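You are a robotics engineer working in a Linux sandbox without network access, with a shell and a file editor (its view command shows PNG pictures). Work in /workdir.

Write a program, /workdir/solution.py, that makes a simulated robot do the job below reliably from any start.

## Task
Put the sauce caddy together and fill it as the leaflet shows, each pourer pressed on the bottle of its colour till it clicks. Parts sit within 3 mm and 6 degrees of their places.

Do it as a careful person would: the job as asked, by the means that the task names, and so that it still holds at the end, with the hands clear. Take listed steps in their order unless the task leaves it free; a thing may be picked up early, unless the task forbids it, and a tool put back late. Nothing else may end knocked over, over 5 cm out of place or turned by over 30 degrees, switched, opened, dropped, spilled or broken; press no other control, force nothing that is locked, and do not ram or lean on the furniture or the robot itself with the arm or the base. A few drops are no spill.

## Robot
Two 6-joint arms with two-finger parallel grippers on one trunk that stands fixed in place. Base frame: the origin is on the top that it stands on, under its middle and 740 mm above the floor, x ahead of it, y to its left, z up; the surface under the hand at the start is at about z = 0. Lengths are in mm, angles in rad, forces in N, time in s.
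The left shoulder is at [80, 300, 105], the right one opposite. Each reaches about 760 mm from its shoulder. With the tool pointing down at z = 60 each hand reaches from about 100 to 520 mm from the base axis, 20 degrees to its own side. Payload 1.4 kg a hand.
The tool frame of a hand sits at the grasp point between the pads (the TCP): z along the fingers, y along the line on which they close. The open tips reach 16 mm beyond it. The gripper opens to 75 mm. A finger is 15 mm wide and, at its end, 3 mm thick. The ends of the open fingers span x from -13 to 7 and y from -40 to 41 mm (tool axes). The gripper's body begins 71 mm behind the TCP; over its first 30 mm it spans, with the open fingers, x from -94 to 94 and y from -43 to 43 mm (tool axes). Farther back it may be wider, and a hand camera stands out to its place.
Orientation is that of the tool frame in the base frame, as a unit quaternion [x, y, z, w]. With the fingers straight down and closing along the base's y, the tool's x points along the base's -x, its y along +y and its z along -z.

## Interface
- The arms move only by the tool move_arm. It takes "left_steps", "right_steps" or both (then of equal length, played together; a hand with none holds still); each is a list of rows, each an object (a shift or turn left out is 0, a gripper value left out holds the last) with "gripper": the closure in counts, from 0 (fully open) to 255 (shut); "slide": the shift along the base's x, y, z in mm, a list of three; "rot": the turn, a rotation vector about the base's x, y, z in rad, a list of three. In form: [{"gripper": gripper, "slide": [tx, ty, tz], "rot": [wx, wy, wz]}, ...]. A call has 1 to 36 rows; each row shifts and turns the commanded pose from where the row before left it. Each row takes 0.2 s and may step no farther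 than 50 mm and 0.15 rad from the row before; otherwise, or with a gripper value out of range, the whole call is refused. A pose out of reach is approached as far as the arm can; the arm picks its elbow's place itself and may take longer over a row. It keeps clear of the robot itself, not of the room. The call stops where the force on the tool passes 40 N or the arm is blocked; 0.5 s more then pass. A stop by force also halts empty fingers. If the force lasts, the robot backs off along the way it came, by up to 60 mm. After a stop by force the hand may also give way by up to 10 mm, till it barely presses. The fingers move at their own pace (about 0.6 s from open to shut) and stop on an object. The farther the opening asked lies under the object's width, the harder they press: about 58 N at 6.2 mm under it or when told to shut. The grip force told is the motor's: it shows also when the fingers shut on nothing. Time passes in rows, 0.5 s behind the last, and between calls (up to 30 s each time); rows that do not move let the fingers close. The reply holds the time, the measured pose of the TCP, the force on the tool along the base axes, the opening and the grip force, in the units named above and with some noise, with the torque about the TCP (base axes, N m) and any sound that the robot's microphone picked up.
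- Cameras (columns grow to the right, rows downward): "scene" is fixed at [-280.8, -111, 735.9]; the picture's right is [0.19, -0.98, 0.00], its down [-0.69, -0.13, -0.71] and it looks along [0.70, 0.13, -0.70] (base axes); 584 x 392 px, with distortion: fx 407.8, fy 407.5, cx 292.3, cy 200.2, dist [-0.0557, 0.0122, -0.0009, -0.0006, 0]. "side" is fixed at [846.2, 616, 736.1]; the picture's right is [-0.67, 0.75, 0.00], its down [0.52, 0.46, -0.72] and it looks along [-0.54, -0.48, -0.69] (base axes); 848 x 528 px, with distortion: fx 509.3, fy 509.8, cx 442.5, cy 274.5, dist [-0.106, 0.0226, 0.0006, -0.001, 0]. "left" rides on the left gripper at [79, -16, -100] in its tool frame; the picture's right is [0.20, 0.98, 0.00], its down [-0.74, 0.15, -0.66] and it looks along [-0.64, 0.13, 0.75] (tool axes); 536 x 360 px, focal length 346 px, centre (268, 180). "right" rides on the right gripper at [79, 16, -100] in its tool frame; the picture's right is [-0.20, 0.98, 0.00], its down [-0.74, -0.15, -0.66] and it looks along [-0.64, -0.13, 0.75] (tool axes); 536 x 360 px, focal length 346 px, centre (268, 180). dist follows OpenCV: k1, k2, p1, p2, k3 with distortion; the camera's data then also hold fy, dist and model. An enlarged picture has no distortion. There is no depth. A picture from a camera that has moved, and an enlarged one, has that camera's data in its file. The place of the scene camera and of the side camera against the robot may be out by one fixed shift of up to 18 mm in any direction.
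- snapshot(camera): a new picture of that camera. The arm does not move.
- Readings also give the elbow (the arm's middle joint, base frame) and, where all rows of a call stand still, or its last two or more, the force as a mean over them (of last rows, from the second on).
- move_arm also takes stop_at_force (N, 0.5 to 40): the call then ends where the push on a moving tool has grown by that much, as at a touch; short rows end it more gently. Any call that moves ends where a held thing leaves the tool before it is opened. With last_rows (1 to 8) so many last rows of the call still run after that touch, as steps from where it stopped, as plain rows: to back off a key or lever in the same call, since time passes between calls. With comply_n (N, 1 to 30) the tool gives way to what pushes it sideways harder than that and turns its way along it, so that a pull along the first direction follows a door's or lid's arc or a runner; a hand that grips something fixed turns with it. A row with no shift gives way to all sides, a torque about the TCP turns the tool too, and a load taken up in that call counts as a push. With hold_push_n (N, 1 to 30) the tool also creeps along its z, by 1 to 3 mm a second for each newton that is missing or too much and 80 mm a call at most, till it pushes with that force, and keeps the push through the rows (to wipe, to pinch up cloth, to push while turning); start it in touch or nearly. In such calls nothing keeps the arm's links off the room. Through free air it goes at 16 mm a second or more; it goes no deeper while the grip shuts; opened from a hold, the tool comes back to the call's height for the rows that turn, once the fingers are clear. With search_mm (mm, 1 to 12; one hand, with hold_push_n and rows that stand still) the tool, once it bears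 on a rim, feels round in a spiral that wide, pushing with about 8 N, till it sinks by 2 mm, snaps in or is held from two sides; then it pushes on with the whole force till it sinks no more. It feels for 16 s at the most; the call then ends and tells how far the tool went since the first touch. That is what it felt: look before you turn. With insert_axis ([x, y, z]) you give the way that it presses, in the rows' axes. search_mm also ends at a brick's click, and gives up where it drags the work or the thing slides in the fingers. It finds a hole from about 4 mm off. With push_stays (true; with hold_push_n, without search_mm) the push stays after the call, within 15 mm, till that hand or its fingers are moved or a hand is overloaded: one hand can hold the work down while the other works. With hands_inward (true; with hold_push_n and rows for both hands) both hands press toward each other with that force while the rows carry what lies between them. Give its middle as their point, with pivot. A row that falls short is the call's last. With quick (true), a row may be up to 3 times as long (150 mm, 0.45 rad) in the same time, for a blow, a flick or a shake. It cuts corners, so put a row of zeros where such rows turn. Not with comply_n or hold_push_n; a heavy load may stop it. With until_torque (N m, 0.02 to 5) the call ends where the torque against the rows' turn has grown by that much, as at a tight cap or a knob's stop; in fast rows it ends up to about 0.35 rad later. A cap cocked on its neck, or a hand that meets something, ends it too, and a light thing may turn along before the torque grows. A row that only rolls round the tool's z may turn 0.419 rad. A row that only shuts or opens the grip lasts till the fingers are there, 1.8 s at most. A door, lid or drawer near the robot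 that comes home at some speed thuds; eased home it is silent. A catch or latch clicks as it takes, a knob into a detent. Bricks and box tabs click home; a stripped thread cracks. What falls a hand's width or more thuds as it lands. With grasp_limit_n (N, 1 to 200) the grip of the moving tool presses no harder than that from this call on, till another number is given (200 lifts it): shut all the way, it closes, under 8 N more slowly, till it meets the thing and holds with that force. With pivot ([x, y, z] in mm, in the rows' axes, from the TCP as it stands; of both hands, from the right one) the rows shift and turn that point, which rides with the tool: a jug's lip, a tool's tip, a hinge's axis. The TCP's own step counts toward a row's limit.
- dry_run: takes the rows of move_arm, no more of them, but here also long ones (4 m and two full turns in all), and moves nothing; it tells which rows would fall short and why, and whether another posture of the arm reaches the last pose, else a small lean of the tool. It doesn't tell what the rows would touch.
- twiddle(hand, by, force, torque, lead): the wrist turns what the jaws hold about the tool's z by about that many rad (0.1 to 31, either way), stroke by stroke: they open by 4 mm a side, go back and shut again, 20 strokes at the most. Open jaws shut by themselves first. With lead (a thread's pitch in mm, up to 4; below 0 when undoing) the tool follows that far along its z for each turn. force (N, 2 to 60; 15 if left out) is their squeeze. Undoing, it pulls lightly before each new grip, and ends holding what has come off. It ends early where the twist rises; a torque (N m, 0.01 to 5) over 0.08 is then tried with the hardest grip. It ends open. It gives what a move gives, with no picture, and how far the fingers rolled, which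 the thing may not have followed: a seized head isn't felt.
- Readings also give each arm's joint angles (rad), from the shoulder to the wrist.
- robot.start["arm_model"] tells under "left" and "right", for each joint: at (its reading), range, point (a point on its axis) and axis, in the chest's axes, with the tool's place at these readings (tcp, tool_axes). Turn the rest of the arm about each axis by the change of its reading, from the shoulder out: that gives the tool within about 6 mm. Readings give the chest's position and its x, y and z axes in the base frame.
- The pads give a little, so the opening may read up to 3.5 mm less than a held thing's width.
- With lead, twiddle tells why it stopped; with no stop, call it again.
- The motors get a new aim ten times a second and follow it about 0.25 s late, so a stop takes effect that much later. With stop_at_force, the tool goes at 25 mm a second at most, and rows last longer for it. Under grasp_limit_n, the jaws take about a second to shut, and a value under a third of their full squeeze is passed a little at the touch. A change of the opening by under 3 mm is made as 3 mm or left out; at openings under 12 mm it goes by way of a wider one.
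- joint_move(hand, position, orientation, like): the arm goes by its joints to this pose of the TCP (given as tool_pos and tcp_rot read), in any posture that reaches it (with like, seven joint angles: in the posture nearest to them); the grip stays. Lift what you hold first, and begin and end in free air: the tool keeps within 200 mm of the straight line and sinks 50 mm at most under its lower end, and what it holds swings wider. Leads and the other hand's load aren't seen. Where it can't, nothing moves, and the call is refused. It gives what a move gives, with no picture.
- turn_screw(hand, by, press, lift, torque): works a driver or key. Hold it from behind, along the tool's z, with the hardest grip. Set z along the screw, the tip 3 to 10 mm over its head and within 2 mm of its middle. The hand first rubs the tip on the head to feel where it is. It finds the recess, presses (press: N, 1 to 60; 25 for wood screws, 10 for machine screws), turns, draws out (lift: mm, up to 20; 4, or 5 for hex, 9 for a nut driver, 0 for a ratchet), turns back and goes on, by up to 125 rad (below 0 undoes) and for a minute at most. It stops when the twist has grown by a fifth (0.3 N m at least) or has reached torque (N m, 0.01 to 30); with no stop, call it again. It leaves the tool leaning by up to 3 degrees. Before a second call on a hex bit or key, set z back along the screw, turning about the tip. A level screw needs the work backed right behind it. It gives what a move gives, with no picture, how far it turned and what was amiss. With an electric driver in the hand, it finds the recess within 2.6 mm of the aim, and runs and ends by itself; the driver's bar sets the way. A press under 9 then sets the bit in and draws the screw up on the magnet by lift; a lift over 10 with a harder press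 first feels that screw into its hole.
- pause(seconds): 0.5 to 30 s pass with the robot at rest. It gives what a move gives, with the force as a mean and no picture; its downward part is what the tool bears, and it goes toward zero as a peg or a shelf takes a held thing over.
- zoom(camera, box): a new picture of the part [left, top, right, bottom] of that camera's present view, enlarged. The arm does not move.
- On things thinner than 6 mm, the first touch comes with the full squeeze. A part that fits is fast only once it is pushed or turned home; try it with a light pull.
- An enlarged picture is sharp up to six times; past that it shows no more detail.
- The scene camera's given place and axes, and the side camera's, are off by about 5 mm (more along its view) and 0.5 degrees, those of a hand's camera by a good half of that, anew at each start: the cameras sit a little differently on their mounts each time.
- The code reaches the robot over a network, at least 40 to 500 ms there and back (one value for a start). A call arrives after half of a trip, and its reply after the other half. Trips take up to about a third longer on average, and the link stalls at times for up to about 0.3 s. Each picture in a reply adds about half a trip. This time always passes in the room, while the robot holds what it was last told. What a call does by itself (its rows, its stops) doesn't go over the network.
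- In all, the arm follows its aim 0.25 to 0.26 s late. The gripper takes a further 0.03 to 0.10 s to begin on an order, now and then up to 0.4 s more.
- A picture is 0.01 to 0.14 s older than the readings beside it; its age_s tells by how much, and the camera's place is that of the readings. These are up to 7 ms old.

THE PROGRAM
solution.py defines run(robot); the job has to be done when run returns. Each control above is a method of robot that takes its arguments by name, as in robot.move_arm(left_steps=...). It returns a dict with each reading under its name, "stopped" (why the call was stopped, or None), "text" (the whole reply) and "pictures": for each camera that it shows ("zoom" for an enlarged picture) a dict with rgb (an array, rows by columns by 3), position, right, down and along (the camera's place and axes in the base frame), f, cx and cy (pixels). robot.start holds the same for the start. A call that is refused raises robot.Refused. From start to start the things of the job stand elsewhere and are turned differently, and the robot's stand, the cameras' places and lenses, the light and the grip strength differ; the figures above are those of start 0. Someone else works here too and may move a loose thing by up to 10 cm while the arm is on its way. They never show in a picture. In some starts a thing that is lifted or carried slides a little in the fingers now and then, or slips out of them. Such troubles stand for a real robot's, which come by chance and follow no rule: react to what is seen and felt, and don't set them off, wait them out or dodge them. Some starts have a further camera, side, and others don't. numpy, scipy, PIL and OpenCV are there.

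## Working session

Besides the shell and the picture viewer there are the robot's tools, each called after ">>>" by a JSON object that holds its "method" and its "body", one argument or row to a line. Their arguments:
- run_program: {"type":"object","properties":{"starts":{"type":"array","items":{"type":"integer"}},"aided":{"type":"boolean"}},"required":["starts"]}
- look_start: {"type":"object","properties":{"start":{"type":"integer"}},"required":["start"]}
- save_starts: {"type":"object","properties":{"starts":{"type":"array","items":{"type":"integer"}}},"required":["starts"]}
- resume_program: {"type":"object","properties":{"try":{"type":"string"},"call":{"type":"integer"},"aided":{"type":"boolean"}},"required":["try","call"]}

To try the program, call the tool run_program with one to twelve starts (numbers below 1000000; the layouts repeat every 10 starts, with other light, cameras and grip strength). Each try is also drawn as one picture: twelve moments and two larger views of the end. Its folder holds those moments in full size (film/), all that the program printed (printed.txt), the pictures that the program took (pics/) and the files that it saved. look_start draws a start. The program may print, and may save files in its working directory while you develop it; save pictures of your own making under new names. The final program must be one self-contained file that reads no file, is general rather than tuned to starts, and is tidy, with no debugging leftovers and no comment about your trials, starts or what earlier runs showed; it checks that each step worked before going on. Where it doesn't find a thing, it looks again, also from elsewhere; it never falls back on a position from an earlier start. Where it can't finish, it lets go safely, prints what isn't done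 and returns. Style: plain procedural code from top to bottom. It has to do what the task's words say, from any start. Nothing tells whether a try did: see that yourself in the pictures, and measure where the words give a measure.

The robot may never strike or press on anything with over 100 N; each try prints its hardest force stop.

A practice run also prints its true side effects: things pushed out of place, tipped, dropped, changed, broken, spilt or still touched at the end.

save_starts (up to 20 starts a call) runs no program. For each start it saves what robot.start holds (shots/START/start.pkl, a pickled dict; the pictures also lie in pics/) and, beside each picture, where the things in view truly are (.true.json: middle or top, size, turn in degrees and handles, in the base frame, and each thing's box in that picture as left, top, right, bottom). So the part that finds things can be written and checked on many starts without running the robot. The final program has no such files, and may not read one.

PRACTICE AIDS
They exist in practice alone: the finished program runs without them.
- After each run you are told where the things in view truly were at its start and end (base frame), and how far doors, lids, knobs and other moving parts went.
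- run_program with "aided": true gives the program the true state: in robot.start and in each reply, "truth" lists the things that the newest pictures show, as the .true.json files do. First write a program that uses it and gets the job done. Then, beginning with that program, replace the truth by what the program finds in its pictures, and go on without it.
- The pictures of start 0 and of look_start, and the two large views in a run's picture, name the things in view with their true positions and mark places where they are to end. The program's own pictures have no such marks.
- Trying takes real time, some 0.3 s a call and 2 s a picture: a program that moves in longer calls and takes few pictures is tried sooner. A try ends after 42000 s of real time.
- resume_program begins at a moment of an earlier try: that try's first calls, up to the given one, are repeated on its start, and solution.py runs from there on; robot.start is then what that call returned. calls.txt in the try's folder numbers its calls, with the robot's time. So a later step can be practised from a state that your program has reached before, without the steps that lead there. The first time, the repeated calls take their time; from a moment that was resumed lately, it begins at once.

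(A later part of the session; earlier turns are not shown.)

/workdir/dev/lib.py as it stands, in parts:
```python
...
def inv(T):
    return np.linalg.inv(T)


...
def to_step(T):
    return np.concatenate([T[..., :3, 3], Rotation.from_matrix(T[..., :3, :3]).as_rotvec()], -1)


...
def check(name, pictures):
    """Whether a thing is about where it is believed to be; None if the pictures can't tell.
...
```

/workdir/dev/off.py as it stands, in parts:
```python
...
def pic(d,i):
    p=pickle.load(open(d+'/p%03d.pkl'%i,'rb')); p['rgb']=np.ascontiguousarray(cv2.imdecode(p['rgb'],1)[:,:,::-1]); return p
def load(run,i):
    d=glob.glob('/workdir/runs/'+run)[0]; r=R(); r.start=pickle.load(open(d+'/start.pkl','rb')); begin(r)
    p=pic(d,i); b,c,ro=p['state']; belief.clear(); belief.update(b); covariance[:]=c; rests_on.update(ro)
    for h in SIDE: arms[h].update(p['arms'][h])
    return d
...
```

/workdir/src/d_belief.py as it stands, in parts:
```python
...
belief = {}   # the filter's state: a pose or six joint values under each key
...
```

```bash
cd /workdir && sed -n '/gripped handle/,$p' runs/015_start38/dbg.txt | grep -E "handle|STOP" | head -12 | cut -c1-150; cat > dev/t28.py <<'E'
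from off import *
import sys,time
run,name=sys.argv[1:3]; ids=list(map(int,sys.argv[3:]))
for rep in range(4):
    d=load(run,ids[0]); P=[pic(d,i) for i in ids]; b0=belief[name].copy(); t=time.time()
    c=lib.confirm; L=[]
    def cf(n,p): r=c(n,p); L.append(r); return r
    lib.confirm=cf; v=check(name,P); lib.confirm=c
    print(v,np.array(L),to_step(inv(b0)@belief[name])*[1,1,1,57,57,57],'%.1f'%(time.time()-t))
E
```

```text
 310 gripped handle board width 5.3 force 58.2
 312 > lead_in handle board caddy
 318   obs 79 scene handle board NO sup 0.63 d2 32 n 364 step [-1.4 -1.8 -4.2 -0.3 -1.2 -1.1] sig [1.  0.8 1.3]
 318   obs 80 side handle board OK sup 0.60 d2 12 n 188 step [-1.9 -1.3 -0.1 -0.7 -1.2 -0. ] sig [1.  0.8 1.2]
 318   obs 78 left handle board OK sup 0.73 d2 8 n 132 step [ 0.3 -0.2  1.5  0.2  0.1 -0.1] sig [0.5 0.5 1. ]
 326   obs 82 scene handle board OK sup 0.66 d2 21 n 350 step [ 0.5 -0.3 -1.9  0.3  0.1 -0.5] sig [0.6 0.6 0.8]
 326   obs 83 side handle board OK sup 0.62 d2 11 n 184 step [ 0.1  1.  -0.6 -0.  -0.1  0.2] sig [0.4 0.4 0.6]
 326   obs 81 left handle board OK sup 0.72 d2 6 n 139 step [ 0.2 -0.1  0.5  0.1  0.1 -0. ] sig [0.4 0.3 0.5]
 335   obs 85 scene handle board OK sup 0.63 d2 12 n 351 step [-0.3 -0.3 -0.7  0.1  0.  -0.2] sig [0.4 0.5 0.6]
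 335   obs 86 side handle board OK sup 0.60 d2 11 n 183 step [-0.1  0.7 -0.3 -0.1 -0.2  0.2] sig [0.4 0.4 0.5]
 335   obs 84 left handle board OK sup 0.71 d2 2 n 140 step [ 0.1 -0.   0.2  0.   0.1 -0. ] sig [0.4 0.3 0.4]
 344   obs 88 scene handle board OK sup 0.63 d2 18 n 351 step [ 0.1 -0.4 -0.9  0.1  0.1 -0.2] sig [0.4 0.4 0.5]
```

```bash
cd /workdir && wc -l src/*.py && cat build.sh lg.sh ed.py
```

```text
   132 src/a_head.py
   169 src/b_things.py
    77 src/c_arms.py
   178 src/d_belief.py
    97 src/dbg.py
   417 src/e_vision.py
    19 src/extra_models.py
    31 src/extra_servo.py
   289 src/f_motion.py
   110 src/g_survey.py
   255 src/h_plan.py
   266 src/i_skills.py
   170 src/z_run.py
  2210 total
#!/bin/bash
# build.sh [dbg] [extra file]
cd /workdir/src
if [ "$1" = dbg ]; then cat [a-z]_*.py $2 dbg.py > ../solution.py; else cat [a-z]_*.py > ../solution.py; fi
cat [a-z]_*.py > ../dev/lib.py
python3 -m py_compile ../solution.py
#!/bin/bash
# lg.sh run [pattern] : log after the survey, without observations
sed -n '/< survey/,$p' /workdir/runs/$1/dbg.txt | grep -vE "  obs |[<>] (travel|view_of|line_up)|< (pick_up|set_down)|^ *File|\^\^|offset" | grep -E "${2:-.}" | sed 's/  */ /g' | cut -c1-${W:-150}
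import os
os.chdir('/workdir/src')
def sub(f,a,b):
    s=open(f).read(); assert s.count(a)==1,(f,a[:60],s.count(a)); open(f,'w').write(s.replace(a,b))
def func(f,name,new):
    import re
    s=open(f).read(); m=re.search(r'^def '+name+r'\(.*?(?=^\S)',s+'#',re.S|re.M); assert m,name
    open(f,'w').write(s[:m.start()]+(new.rstrip('\n')+'\n\n\n' if new else '')+s[m.end():])
```

```bash
cd /workdir && cat src/a_head.py src/b_things.py src/c_arms.py src/d_belief.py
```

```text
"""Put the sauce caddy together and fill it as its leaflet shows.

Lengths are in mm, angles in rad, poses are 4x4 matrices. One Kalman filter holds
where the things are and how the arms and cameras err; it is fed by fitting the
outlines of the things to the pictures. Every grasp and path is planned against it.
"""
from contextlib import contextmanager, suppress

import cv2
import numpy as np
from scipy.sparse.csgraph import dijkstra
from scipy.spatial.distance import cdist
from scipy.spatial.transform import Rotation

# ------------------------------------------------------------------ geometry

X, Y, Z = 0, 1, 2


def rot(axis, angle):
    """Poses that turn by the given angles about a coordinate axis."""
    T = np.zeros(np.shape(angle) + (4, 4))
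    i, j = (axis + 1) % 3, (axis + 2) % 3
    T[..., axis, axis] = T[..., 3, 3] = 1
    T[..., i, i] = T[..., j, j] = np.cos(angle)
    T[..., j, i] = np.sin(angle)
    T[..., i, j] = -T[..., j, i]
    return T


def shift(x, y, z):
    """Poses that shift by the given lengths."""
    T = np.zeros(np.broadcast(x, y, z).shape + (4, 4)) + np.eye(4)
    T[..., 0, 3], T[..., 1, 3], T[..., 2, 3] = x, y, z
    return T


def inv(T):
    return np.linalg.inv(T)


def length(v):
    return np.sqrt((v * v).sum(-1))


def apply(T, points):
    return points @ np.swapaxes(T[..., :3, :3], -1, -2) + T[..., None, :3, 3]


def from_step(step):
    """The pose for a step: three shifts and a rotation vector."""
    T = shift(step[..., 0], step[..., 1], step[..., 2])
    T[..., :3, :3] = Rotation.from_rotvec(step[..., 3:]).as_matrix()
    return T


def to_step(T):
    return np.concatenate([T[..., :3, 3], Rotation.from_matrix(T[..., :3, :3]).as_rotvec()], -1)


def between(A, B):
    """The step from pose A to pose B along and about the outer axes."""
    step = to_step(B @ inv(A))
    step[..., :3] = B[..., :3, 3] - A[..., :3, 3]
    return step


def glide(A, B, count):
    """Poses on the straight way from A to B, both included."""
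    steps = np.linspace(0, 1, count)[:, None] * between(A, B)
    poses = from_step(steps) @ A
    poses[:, :3, 3] = A[:3, 3] + steps[:, :3]
    return poses


def heading(T):
    return np.arctan2(T[..., 1, 0] - T[..., 0, 1], T[..., 0, 0] + T[..., 1, 1])


def lean(T):
    return np.arccos(np.clip(T[..., 2, 2], -1, 1))


def upright(T, z=0.0):
    return shift(T[0, 3], T[1, 3], z) @ rot(Z, heading(T))


def pointing(azimuth, tilt):
    """A tool with a level closing line, its fingers tilted from straight down towards the azimuth."""
    return rot(Z, azimuth) @ rot(Y, np.pi - tilt)


def grid(*ranges):
    return np.stack(np.meshgrid(*ranges, indexing="ij"), -1).reshape(-1, len(ranges)).astype(float)


def sigmas(mm, degrees):
    return np.r_[np.broadcast_to(mm, 3), np.radians(np.broadcast_to(degrees, 3))]


def box(low, high, frame=np.eye(4)):
    """A solid is (pose, half sizes, whether it is round)."""
    low, high = np.array(low, float), np.array(high, float)
    return frame @ shift(*(low + high) / 2), abs(high - low) / 2, False


def cylinder(radius, bottom, top, frame=np.eye(4)):
    return frame @ shift(0, 0, (bottom + top) / 2), np.array([radius, radius, (top - bottom) / 2]), True


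def distance(points, solid):
    frame, half, is_round = solid
    p = (points - frame[:3, 3]) @ frame[:3, :3]
    d = np.stack([length(p[:, :2]), abs(p[:, 2])], 1) - half[1:] if is_round else abs(p) - half
    return length(np.maximum(d, 0)) + np.minimum(d.max(1), 0)


def shadowed(points, eye, solid):
    """Which points the solid hides from the eye."""
    frame, half, is_round = solid
    half = half - 0.3
    p = (points - frame[:3, 3]) @ frame[:3, :3]
    ray = (eye - points) @ frame[:3, :3] + 1e-9
    enter, leave = (-np.sign(ray) * half - p) / ray, (np.sign(ray) * half - p) / ray
    if is_round:
        square = length(ray[:, :2]) ** 2
        middle = -(p * ray)[:, :2].sum(1) / square
        chord = np.sqrt(np.maximum(middle ** 2 - (length(p[:, :2]) ** 2 - half[0] ** 2) / square, 0))
        enter[:, 0], leave[:, 0] = middle - chord, middle + chord
    return np.minimum(leave.min(1), 1) > np.maximum(enter.max(1), 0)


# ------------------------------------------------------------------ the things

# Hues as (log red/green, log blue/green) against the grey of the table.
HUES = {"red": (1.0, -0.08), "blue": (-0.38, 0.47), "yellow": (0.26, -1.12), "green": (-0.44, -0.34),
        "bamboo": (0.25, -0.58), "pine": (0.165, -0.32), "walnut": (0.36, -0.2)}


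def along(lines, spacing):
    """Points along straight lines, and the direction of the line at each."""
    points, directions = [], []
    for a, b in np.array(lines, float):
        count = max(1, int(length(b - a) / spacing))
        points.append(a + (np.arange(count)[:, None] + 0.5) / count * (b - a))
        directions.append(np.tile((b - a) / length(b - a), (count, 1)))
    return np.vstack(points), np.vstack(directions)


def prism(corners, front, back):
    """The edges of a polygon in x and z, drawn out along y."""
    lines = []
    for (x0, z0), (x1, z1) in zip(corners, corners[1:] + corners[:1]):
        lines += [((x0, y, z0), (x1, y, z1)) for y in (front, back)] + [((x0, front, z0), (x0, back, z0))]
    return lines


def rectangle(half, bottom, top):
    return [(-half, bottom), (half, bottom), (half, top), (-half, top)]


def mirrored(corners):
    return corners + [(-x, z) for x, z in reversed(corners)]


def angular_model(colour, lines, solids, skin, grasps, grip, turns):
    return dict(colour=colour, edges=along(lines, 3), solids=solids, skin=skin, paint=skin,
                grasps=np.array(grasps), grip=grip, turns=rot(Z, np.arange(turns) * 2 * np.pi / turns))


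def round_model(colour, profile, rims, tiers, grasp_height, grip, painted=np.inf):
    """A thing that is round about z: its profile (radius, z), and which corners of that show as rims."""
    profile = np.array(profile, float)
    angle = np.arange(8) * np.pi / 4
    skin = np.vstack([np.c_[r * np.cos(angle), r * np.sin(angle), np.full(8, z)]
                      for r, bottom, top in tiers for z in np.linspace(bottom, top, int((top - bottom) / 20) + 2)])
    grasps = shift(0, 0, grasp_height) @ pointing(0, np.radians(np.arange(-40, 61, 10)))
    return dict(colour=colour, profile=profile, rims=rims, solids=[cylinder(*t) for t in tiers], skin=skin,
                paint=skin[skin[:, 2] < painted], grasps=grasps, grip=grip, turns=rot(Z, np.arange(36) * np.pi / 18))


def board_grasps(places):
    """Grasps at (x, z) of a board, with tilts between the given degrees."""
    return [shift(x, 0, z) @ pointing(0, np.radians(tilt)) for x, z, least, most in places for tilt in range(least, most + 1, 5)]


def caddy_model():
    lines = prism(rectangle(93.7, 0.7, 46), -64.25, 64.25)
    solids, grasps = [box((-93.5, -64.25, 0), (93.5, 64.25, 6))], []
    for s in (-1, 1):
        lines += [((a, 56.2 * s, 46), (b, 56.2 * s, 46)) for a, b in ((-84, -35), (-24, 24), (35, 84))]
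        lines += [((85.7 * s, a, 46), (85.7 * s, b, 46)) for a, b in ((-55, -5), (5, 55))]
        solids += [box((-93.5, 56.2 * s, 0), (93.5, 64.25 * s, 46)), box((85.7 * s, -64.25, 0), (93.5 * s, 64.25, 46))]
        for wall in (shift(0, 60.2 * s, 38), shift(89.5 * s, 0, 38) @ rot(Z, np.pi / 2)):
            grasps += [wall @ pointing(way, np.radians(tilt)) for way in (0, np.pi) for tilt in range(-30, 41, 10)]
    skin = grid(np.linspace(-93.5, 93.5, 11), np.linspace(-64.25, 64.25, 8), (0, 23, 46))
    skin = skin[(abs(skin[:, :2]) > (93, 64)).any(1)]
    return angular_model("bamboo", lines, solids, skin, grasps, 8, 1)


def holder_model():
    lines, solids, grasps = prism(rectangle(60, 0.4, 4.8), -75, 75), [box((-60, -75, 0), (60, 75, 5))], []
    for s, y in grid((-1, 1), (-60, 0, 60)):
        for side in (-1, 1):
            lines += prism([(44 * s, 5), (56 * s, 5), (56 * s, 17), (44 * s, 17)], y + 3.7 * side, y + 9 * side)
            solids.append(box((44 * s, y + 3.7 * side, 5), (56 * s, y + 9 * side, 17)))
        grasps += [shift(56 * s, y, 24) @ pointing((s > 0) * np.pi, np.radians(tilt)) for tilt in range(20, 51, 5)]
    return angular_model("pine", lines, solids, grid(np.linspace(-60, 60, 7), np.linspace(-75, 75, 9), [5]), grasps, 18, 1)


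def divider_model():
    lines = prism(mirrored([(59, 0.9), (59, 39.9), (4, 39.9), (4, 20.2)]), -3, 3)
    solids = [box((-59, -3, 0), (59, 3, 20)), box((-59, -3, 0), (-4, 3, 40)), box((4, -3, 0), (59, 3, 40))]
    skin = grid(np.linspace(-59, 59, 9), (-3, 3), (0, 20, 40))
    return angular_model("walnut", lines, solids, skin, board_grasps([(-42, 35, 0, 55), (-22, 33, -20, 55), (20, 33, -20, 20)]), 6, 2)


def handle_model():
    outline = [(25.5, 0.9), (25.5, 19.7), (33.6, 19.7), (33.6, 0.9), (88.5, 0.9), (88.5, 39.6), (45, 39.6), (45, 150)]
    lines = prism(mirrored(outline), -3, 3) + prism(rectangle(33.2, 110, 135.7), -3, 3)
    solids = [box((-25.5, -3, 0), (25.5, 3, 20)), box((-88, -3, 20), (88, 3, 40)), box((-45, -3, 20), (45, 3, 110)),
              box((-45, -3, 136), (45, 3, 150))]
    for s in (-1, 1):
        solids += [box((33.5 * s, -3, 0), (88 * s, 3, 40)), box((33 * s, -3, 100), (45 * s, 3, 150))]
    skin = np.vstack([grid(np.linspace(-88, 88, 11), (-3, 3), (0, 20, 40)),
                      grid(np.linspace(-45, 45, 6), (-3, 3), (60, 80, 100, 150)), grid((-45, 45), (-3, 3), [125])])
    return angular_model("walnut", lines, solids, skin, board_grasps([(-37, 65, 30, 65), (-37, 95, 15, 80), (0, 143, -20, 60)]), 6, 2)


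def leaflet_model():
    """The leaflet leans back from its front edge, with the wall right behind it. It has two rows of four drawings."""
    face = shift(0, -96, 0) @ rot(X, -np.pi / 6)
    solids = [box((-215, -4, 0), (215, 60, 310), face), box((-215, -70, 0), (215, 96, 30)),
              box((-3000, 110, 0), (3000, 200, 900))]
    drawings = (grid((-152, -51, 51, 152), [0], (58, 188))[:, None] + grid((-22, 0, 22), [0], (-12, 8))).reshape(-1, 3)
    paper = np.vstack([grid((-204, -101, 0, 101, 204), [0], (20, 100, 150, 228)), grid(range(-180, 181, 60), [0], (8, 143)),
                       grid((40, 110, 180), [0], [290])])
    round_it = np.vstack([grid((-235, 235), [0], (20, 80, 140, 200)), grid(range(-180, 181, 60), [0], [-25])])
    return dict(solids=solids, marks=[apply(face, points) for points in (drawings, paper, round_it)])


SAUCES = ("red", "blue", "yellow")
BOARDS = ["first divider", "second divider", "handle board"]
BOTTLES = [colour + " bottle" for colour in SAUCES]
POURERS = [colour + " pourer" for colour in SAUCES]
POTS = ["chilli pot", "pepper shaker", "toothpick pot"]
MODELS = {
    "leaflet": leaflet_model(), "caddy": caddy_model(), "holder": holder_model(),
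    "first divider": divider_model(), "second divider": divider_model(), "handle board": handle_model(),
    "chilli pot": round_model(
        "white", [(20, 0), (22, 2), (22.1, 58.4), (22.5, 58.5), (22.5, 62.5), (5, 69), (6.6, 72.9), (6.6, 76.8), (5, 78)],
        [1, 4, 7], [(22, 0, 62.5), (13, 62, 66), (6, 66, 78)], 60, 44),
    "pepper shaker": round_model(
        "black", [(20, 0), (21.9, 1.8), (21.9, 66.5), (21.2, 67), (21.2, 72.5), (20.2, 74.3), (17, 76.5), (8, 78.5)],
        [1, 2], [(22, 0, 66), (21, 65, 73), (17, 73, 76.5)], 60, 44, 60),
    "toothpick pot": round_model(
        "green", [(20, 0), (22, 1.8), (21.8, 60.2), (21.6, 60.3), (21.5, 68.7), (19.5, 70.5), (2.75, 70.5)],
        [1, 2, 6], [(21.7, 0, 68), (20, 68, 70)], 60, 44, 60),
}
for sauce in SAUCES:
    MODELS[sauce + " bottle"] = round_model(
        sauce, [(20, 0), (21.9, 2), (21.9, 66.7), (9.9, 88.8), (10, 102.5), (8.5, 104.2), (6.75, 104.2)],
        [1, 4, 6], [(22, 0, 67), (18, 67, 74), (14, 74, 81), (10, 81, 102.5)], 64, 44)
    MODELS[sauce + " pourer"] = round_model(
        sauce, [(14, 0), (14.5, 0.3), (14.55, 15.8), (13, 16.9), (5.9, 16.9), (3.5, 30.2), (2, 30.2)],
        [1, 2, 6], [(14.5, 0, 16), (3.7, 16, 30)], 19, 29)

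# Where the boards stand in their holder, and where the leaflet puts each part: (on what, pose).
# The caddy's label is on its -y side.
IN_HOLDER = dict(zip(BOARDS, shift(0, (-60, 0, 60), 5)))
SLOTS = shift((-29.5, 29.5), 0, 6) @ rot(Z, np.pi / 2)
PLACES = {"first divider": ("caddy", SLOTS[0]), "second divider": ("caddy", SLOTS[1]),
          "handle board": ("caddy", shift(0, 0, 6))}
PLACES.update({name: ("caddy", shift(x, 29.5, 6)) for name, x in zip(BOTTLES, (-59, 0, 59))})
PLACES.update({name: (bottle, shift(0, 0, 91.5)) for name, bottle in zip(POURERS, BOTTLES)})
PLACES.update({name: ("caddy", shift(x, -29.5, 6)) for name, x in zip(POTS, (-59, 0, 59))})


def outline(name, eye):
    """Points on the lines that a thing shows to an eye in its own frame, and their directions."""
    model = MODELS[name]
    if "edges" in model:
        return model["edges"]
    lines, bearing, profile = [], np.arctan2(eye[1], eye[0]), model["profile"]
    radius, height = profile[:-1].T
    flare, rise = np.diff(profile, axis=0).T
    # A stretch of the profile faces the eye where the cosine of the angle from the bearing is above its graze.
    grazes = (radius + flare * (eye[2] - height) / np.maximum(rise, 1e-6)) / length(eye[:2])
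    for k, graze in enumerate(grazes):
        if rise[k] > 4 and abs(graze) < 1:
            for a in bearing + np.arccos(graze) * np.array([-1, 1]):
                lines.append([(r * np.cos(a), r * np.sin(a), z) for r, z in profile[k:k + 2]])
        r, z = profile[k + 1]
        angle = np.linspace(0, 2 * np.pi, int(2.5 * r) + 12)
        rim = np.c_[r * np.cos(bearing + angle), r * np.sin(bearing + angle), np.full(len(angle), z)]
        facing = np.cos((angle[1:] + angle[:-1]) / 2)[:, None] > grazes[k:k + 2]
        shown = facing.any(1) if k + 1 in model["rims"] else facing[:, -1] & ~facing[:, 0]
        lines += list(zip(rim[:-1][shown], rim[1:][shown]))
    return along(lines, 2)


# ------------------------------------------------------------------ the arms

SIDE = {"left": 1.0, "right": -1.0}
OTHER = {"left": "right", "right": "left"}
LOWEST = np.array([-2.583, -1.536, 0.035, -1.536, 0.035, -2.059])
HIGHEST = np.array([3.019, 2.059, 3.054, 1.536, 3.107, 2.059])
UPPER_ARM, FOREARM, WRIST, TOOL = shift(0, 0, 264), shift(-60, 0, 245), shift(0, 0, 74.1), shift(44.2, 0, 166.1)
PARKED = {"left": np.array([-0.4, -0.5, 1.3, 1.0, 1.57, 0]), "right": np.array([0.15, -0.5, 1.2, 1.1, 1.57, 0])}

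# Balls (x, y, z, radius) that cover the upper arm, the forearm and the wrist.
LINK_BALLS = [np.array([[0, 0, z, 44] for z in (60, 110, 160, 210, 264)], float),
              np.array([[-45, 0, 20, 46], [-60, 0, 245, 46]] + [[-60, 0, z, 40] for z in (65, 110, 155, 200)], float),
              np.array([[0, 0, 37, 38], [0, 0, 74, 38], [-32, 0, 74, 36], [-62, 0, 74, 38]], float)]
STAND = [cylinder(50, 0, 90), cylinder(24, 0, 620, shift(0, 0, 64) @ rot(Y, -0.303)), cylinder(75, 640, 780, shift(-150, 0, 0))]
for side in SIDE.values():
    STAND += [box((22, 300 * side - 102, 0), (98, 300 * side + 102, 20)), cylinder(50, 0, 140, shift(65, 300 * side, 0))]


def hand_balls(hand, opening):
    """Balls that cover the fingers, the gripper's body and its camera, in the tool frame."""
    balls = []
    for z in (14, 8, 1, -7, -16, -26, -37, -49, -61):
        r = np.interp(-z, (-16, 0, 20, 40, 60), (1.6, 3, 5.5, 9, 13))
        heel = np.interp(-z, (-16, 0, 20, 40, 55, 62), (-6, -20, -37, -57, -80, -97)) + r
        for x in np.linspace(7 - r, heel, int((7 - r - heel) / max(9, 1.6 * r)) + 2):
            balls += [[x, s * (opening / 2 + r), z, r] for s in (-1, 1)]
    balls += [[x, y, -83, 13] for x in (-84, -64, -44, -24, -6) for y in (-33, -11, 11, 33)]
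    balls += [[-44, 0, -108, 31], [-44, 0, -132, 31], [-80, 0, -102, 16], [86, -18 * SIDE[hand], -108, 19]]
    return np.array(balls + [[x, -0.2 * SIDE[hand] * x, -108, 8] for x in (-5, 10, 25, 40, 55, 68)])


def link_poses(hand, q):
    """Upper arm, forearm, wrist and tool at the joint angles q."""
    s = SIDE[hand]
    upper = shift(60, 300 * s, 105) @ rot(Z, -s * q[..., 0]) @ shift(20, 0, 0) @ rot(Y, q[..., 1])
    fore = upper @ UPPER_ARM @ rot(Y, q[..., 2])
    wrist = fore @ FOREARM @ rot(Y, q[..., 3])
    return upper, fore, wrist, wrist @ WRIST @ rot(X, -s * (q[..., 4] - np.pi / 2)) @ rot(Z, -s * q[..., 5]) @ TOOL


def tool_at(hand, q):
    return link_poses(hand, q)[3]


def angles_for(hand, T):
    """The joint angles that put the tool at T, and the mm of reach left over."""
    s, upper, fore = SIDE[hand], UPPER_ARM[2, 3], length(FOREARM[:3, 3])
    centre = (T @ inv(TOOL))[..., :3, 3] - (60, 300 * s, 105)
    bearing = np.arctan2(centre[..., 1], centre[..., 0])
    M = rot(Z, -bearing) @ T
    pitch = np.arctan2(M[..., 0, 2], M[..., 2, 2]) % (2 * np.pi)
    out = length(centre[..., :2]) - 20 - WRIST[2, 3] * np.sin(pitch)
    up = centre[..., 2] - WRIST[2, 3] * np.cos(pitch)
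    bend = np.arccos(np.clip((out ** 2 + up ** 2 - upper ** 2 - fore ** 2) / (2 * upper * fore), -1, 1))
    shoulder = np.arctan2(out, up) - np.arctan2(fore * np.sin(bend), upper + fore * np.cos(bend))
    elbow = bend + np.arctan2(-FOREARM[0, 3], FOREARM[2, 3])
    q = [-s * bearing, shoulder, elbow, pitch - shoulder - elbow,
         np.pi / 2 + s * np.arcsin(np.clip(M[..., 1, 2], -1, 1)), -s * np.arctan2(M[..., 1, 0], M[..., 1, 1])]
    return np.stack(q, -1), upper + fore - np.hypot(out, up)


def joint_loads(hand, q, push=0.0):
    """The torques (N m) that the arm's weight and an upward push on the tool put on the joints."""
    upper, fore, wrist, tool = link_poses(hand, q)
    centre = (wrist @ WRIST)[:3, 3]
    joints = [(upper[:3, 1], upper[:3, 3]), (fore[:3, 1], fore[:3, 3]), (wrist[:3, 1], wrist[:3, 3]),
              (-SIDE[hand] * wrist[:3, 0], centre), (-SIDE[hand] * tool[:3, 2], centre)]
    places = np.array([upper @ (0, 0, 132, 1), fore @ (-54, 0, 121, 1), wrist @ (0, 0, 64, 1),
                       tool @ (-44, 0, -100, 1), tool[:, 3]])[:, :3]
    weights = np.array([14.4, 9.6, 8.5, 6.9, -push]) / 1000
    loads = [0.0]
    for j, (axis, point) in enumerate(joints):
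        lever = weights[min(j, 3):] @ (places[min(j, 3):] - point)
        loads.append(axis[1] * lever[0] - axis[0] * lever[1])
    return np.array(loads)


# ------------------------------------------------------------------ what is believed

rig = {}      # the robot, its last reply, its cameras' data and the pictures worth keeping
arms = {}     # for each hand: its posture as read, its commanded pose, its opening and what it holds
belief = {}   # the filter's state: a pose or six joint values under each key
rests_on = {}  # for each thing: the thing or hand that carries it, or None for the table

# How far each error of an arm may go, in degrees for each joint: a fixed offset, a sag for each N m,
# a backlash, and what is left, which changes as the arm moves.
JOINT_ERRORS = {"offset": 2.5, "sag": (0, 0.15, 0.35, 0.5, 1, 1), "backlash": 0.15, "slack": 0.08}
KEYS = ["stand", "scene", "side"] + list(MODELS) + [(h, e) for h in SIDE for e in ("mount", "eye", *JOINT_ERRORS)]
SPAN = {key: slice(6 * i, 6 * i + 6) for i, key in enumerate(KEYS)}
covariance = np.zeros((6 * len(KEYS), 6 * len(KEYS)))
first_belief, first_doubts = {}, np.zeros(len(covariance))  # what was believed before any fit
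NOWHERE = shift(0, 0, -5000)
chance = np.random.default_rng(0)


def believe(key, value, sigma):
    """Begin anew with one part of the state."""
    belief[key] = first_belief[key] = value
    first_doubts[SPAN[key]] = sigma
    covariance[SPAN[key], :] = covariance[:, SPAN[key]] = 0
    doubt(key, sigma)



def doubt(key, sigma, frame=np.eye(4)):
    """Add to the uncertainty of one part of the state, along and about the axes of a frame."""
    steps = to_step(frame @ from_step(np.diag(sigma)) @ inv(frame))
    covariance[SPAN[key], SPAN[key]] += steps.T @ steps


def doubt_the_rig():
    """How uncertain the arms and cameras are before any picture."""
    believe("stand", np.eye(4), sigmas(5, 1))
    for camera in ("scene", "side"):
        believe(camera, np.eye(4), sigmas((10, 10, 13), 0.5))
    for hand in SIDE:
        believe((hand, "mount"), np.eye(4), sigmas(0.7, 0.2))
        believe((hand, "eye"), np.eye(4), sigmas((2.2, 2.2, 5), 0.35))
        for error, size in JOINT_ERRORS.items():
            believe((hand, error), np.zeros(6), np.radians(size) * np.ones(6))


def remember():
    return dict(belief), covariance.copy()


def recall(state):
    belief.update(state[0])
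    covariance[:] = state[1]


def put(name, carrier, pose, sigma):
    rests_on[name] = carrier
    believe(name, pose, sigma)


def lose(name):
    """A thing that is not found counts as far below the table, out of everything's way."""
    put(name, None, upright(pose_of(name), NOWHERE[2, 3]), np.zeros(6))


def is_lost(name):
    return pose_of(name)[2, 3] < NOWHERE[2, 3] / 2


def nudged(value, step):
    return value + step if value.ndim == 1 else value @ from_step(step)


def base_of(hand):
    foot = shift(60, 300 * SIDE[hand], 0)
    return belief["stand"] @ foot @ belief[hand, "mount"] @ inv(foot)


def posture_of(hand, q, swing, push=0.0):
    """Joint readings, with the load on each joint and the side of its backlash that it lies on."""
    loads = joint_loads(hand, q, push)
    return dict(q=q, loads=loads, sides=np.r_[swing, np.tanh(loads[1:] / 0.05)])


def true_angles(hand, posture):
    return (posture["q"] + belief[hand, "offset"] + belief[hand, "slack"]
            + belief[hand, "sag"] * posture["loads"] + belief[hand, "backlash"] * posture["sides"])


def reading_for(hand, angles, push=0.0):
    """What the joints read when they truly stand at these angles."""
    return 2 * angles - true_angles(hand, posture_of(hand, angles, 0, push))


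def pose_of(name, postures=None):
    """Where a thing, a hand or (None) the table truly is."""
    if name is None:
        return np.eye(4)
    if name in SIDE:
        return base_of(name) @ tool_at(name, true_angles(name, (postures or arms)[name]))
    return pose_of(rests_on[name], postures) @ belief[name]


def keys_of(name):
    """The parts of the state that the pose of a thing, a hand or the table depends on."""
    if name in SIDE:
        return ["stand"] + [(name, error) for error in ("mount", *JOINT_ERRORS)]
    return [name] + keys_of(rests_on[name]) if name else []


def camera_pose(picture):
    camera = picture["camera"]
    seat = pose_of(camera, picture["arms"]) @ rig["eyes"][camera] if camera in SIDE else rig["eyes"][camera]
    return seat @ belief[(camera, "eye") if camera in SIDE else camera]


def seen_from(picture, name):
    return inv(camera_pose(picture)) @ pose_of(name, picture["arms"])


def sensitivity(picture, name):
    """How the pose of a thing against a camera changes with the state."""
    camera = picture["camera"]
    keys = keys_of(name) + (keys_of(camera) + [(camera, "eye")] if camera in SIDE else [camera])
    slope, back = np.zeros((6, len(covariance))), inv(seen_from(picture, name))
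    for key in dict.fromkeys(keys):
        value, poses = belief[key], []
        for step in 1e-5 * np.eye(6):
            belief[key] = nudged(value, step)
            poses.append(seen_from(picture, name))
        belief[key] = value
        slope[:, SPAN[key]] = to_step(back @ np.array(poses)).T / 1e-5
    return slope


def age_slack(hand, q):
    """Forget the leftover error of an arm, the more the farther it has moved since it was last seen."""
    keep, key = np.exp(-length(q - arms[hand]["seen at"]) / 0.4), (hand, "slack")
    arms[hand]["seen at"] = q
    belief[key] = keep * belief[key]
    covariance[SPAN[key], :] *= keep
    covariance[:, SPAN[key]] *= keep
    doubt(key, np.full(6, np.radians(JOINT_ERRORS["slack"]) * np.sqrt(1 - keep ** 2)))


def absorb(slope, miss, weight):
    """One Kalman update; the weight is the inverse covariance of the miss."""
    gain = covariance @ slope.T @ weight
    step = gain @ miss
    covariance[:] -= gain @ slope @ covariance
    covariance[:] = (covariance + covariance.T) / 2
    for key in belief:
        belief[key] = nudged(belief[key], step[SPAN[key]])


def carried_by(name):
    """The things that a thing or hand carries, also by way of others."""
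    return [other for other in rests_on if name in keys_of(rests_on[other]) or (name, "mount") in keys_of(other)]


def held_by(hand):
    return next((name for name in rests_on if rests_on[name] == hand), None)


def solids_of(names, postures=None):
    solids = []
    for name in names:
        pose = pose_of(name, postures)
        solids += [(pose @ frame, half, is_round) for frame, half, is_round in MODELS[name]["solids"]]
    return solids


def arm_balls(hand, angles, tool_balls):
    """The centres and radii of the balls that cover an arm at these true angles."""
    sets = LINK_BALLS + [tool_balls]
    centres = [apply(base_of(hand) @ pose, balls[:, :3]) for pose, balls in zip(link_poses(hand, angles), sets)]
    return np.concatenate(centres, -2), np.concatenate([balls[:, 3] for balls in sets])
```

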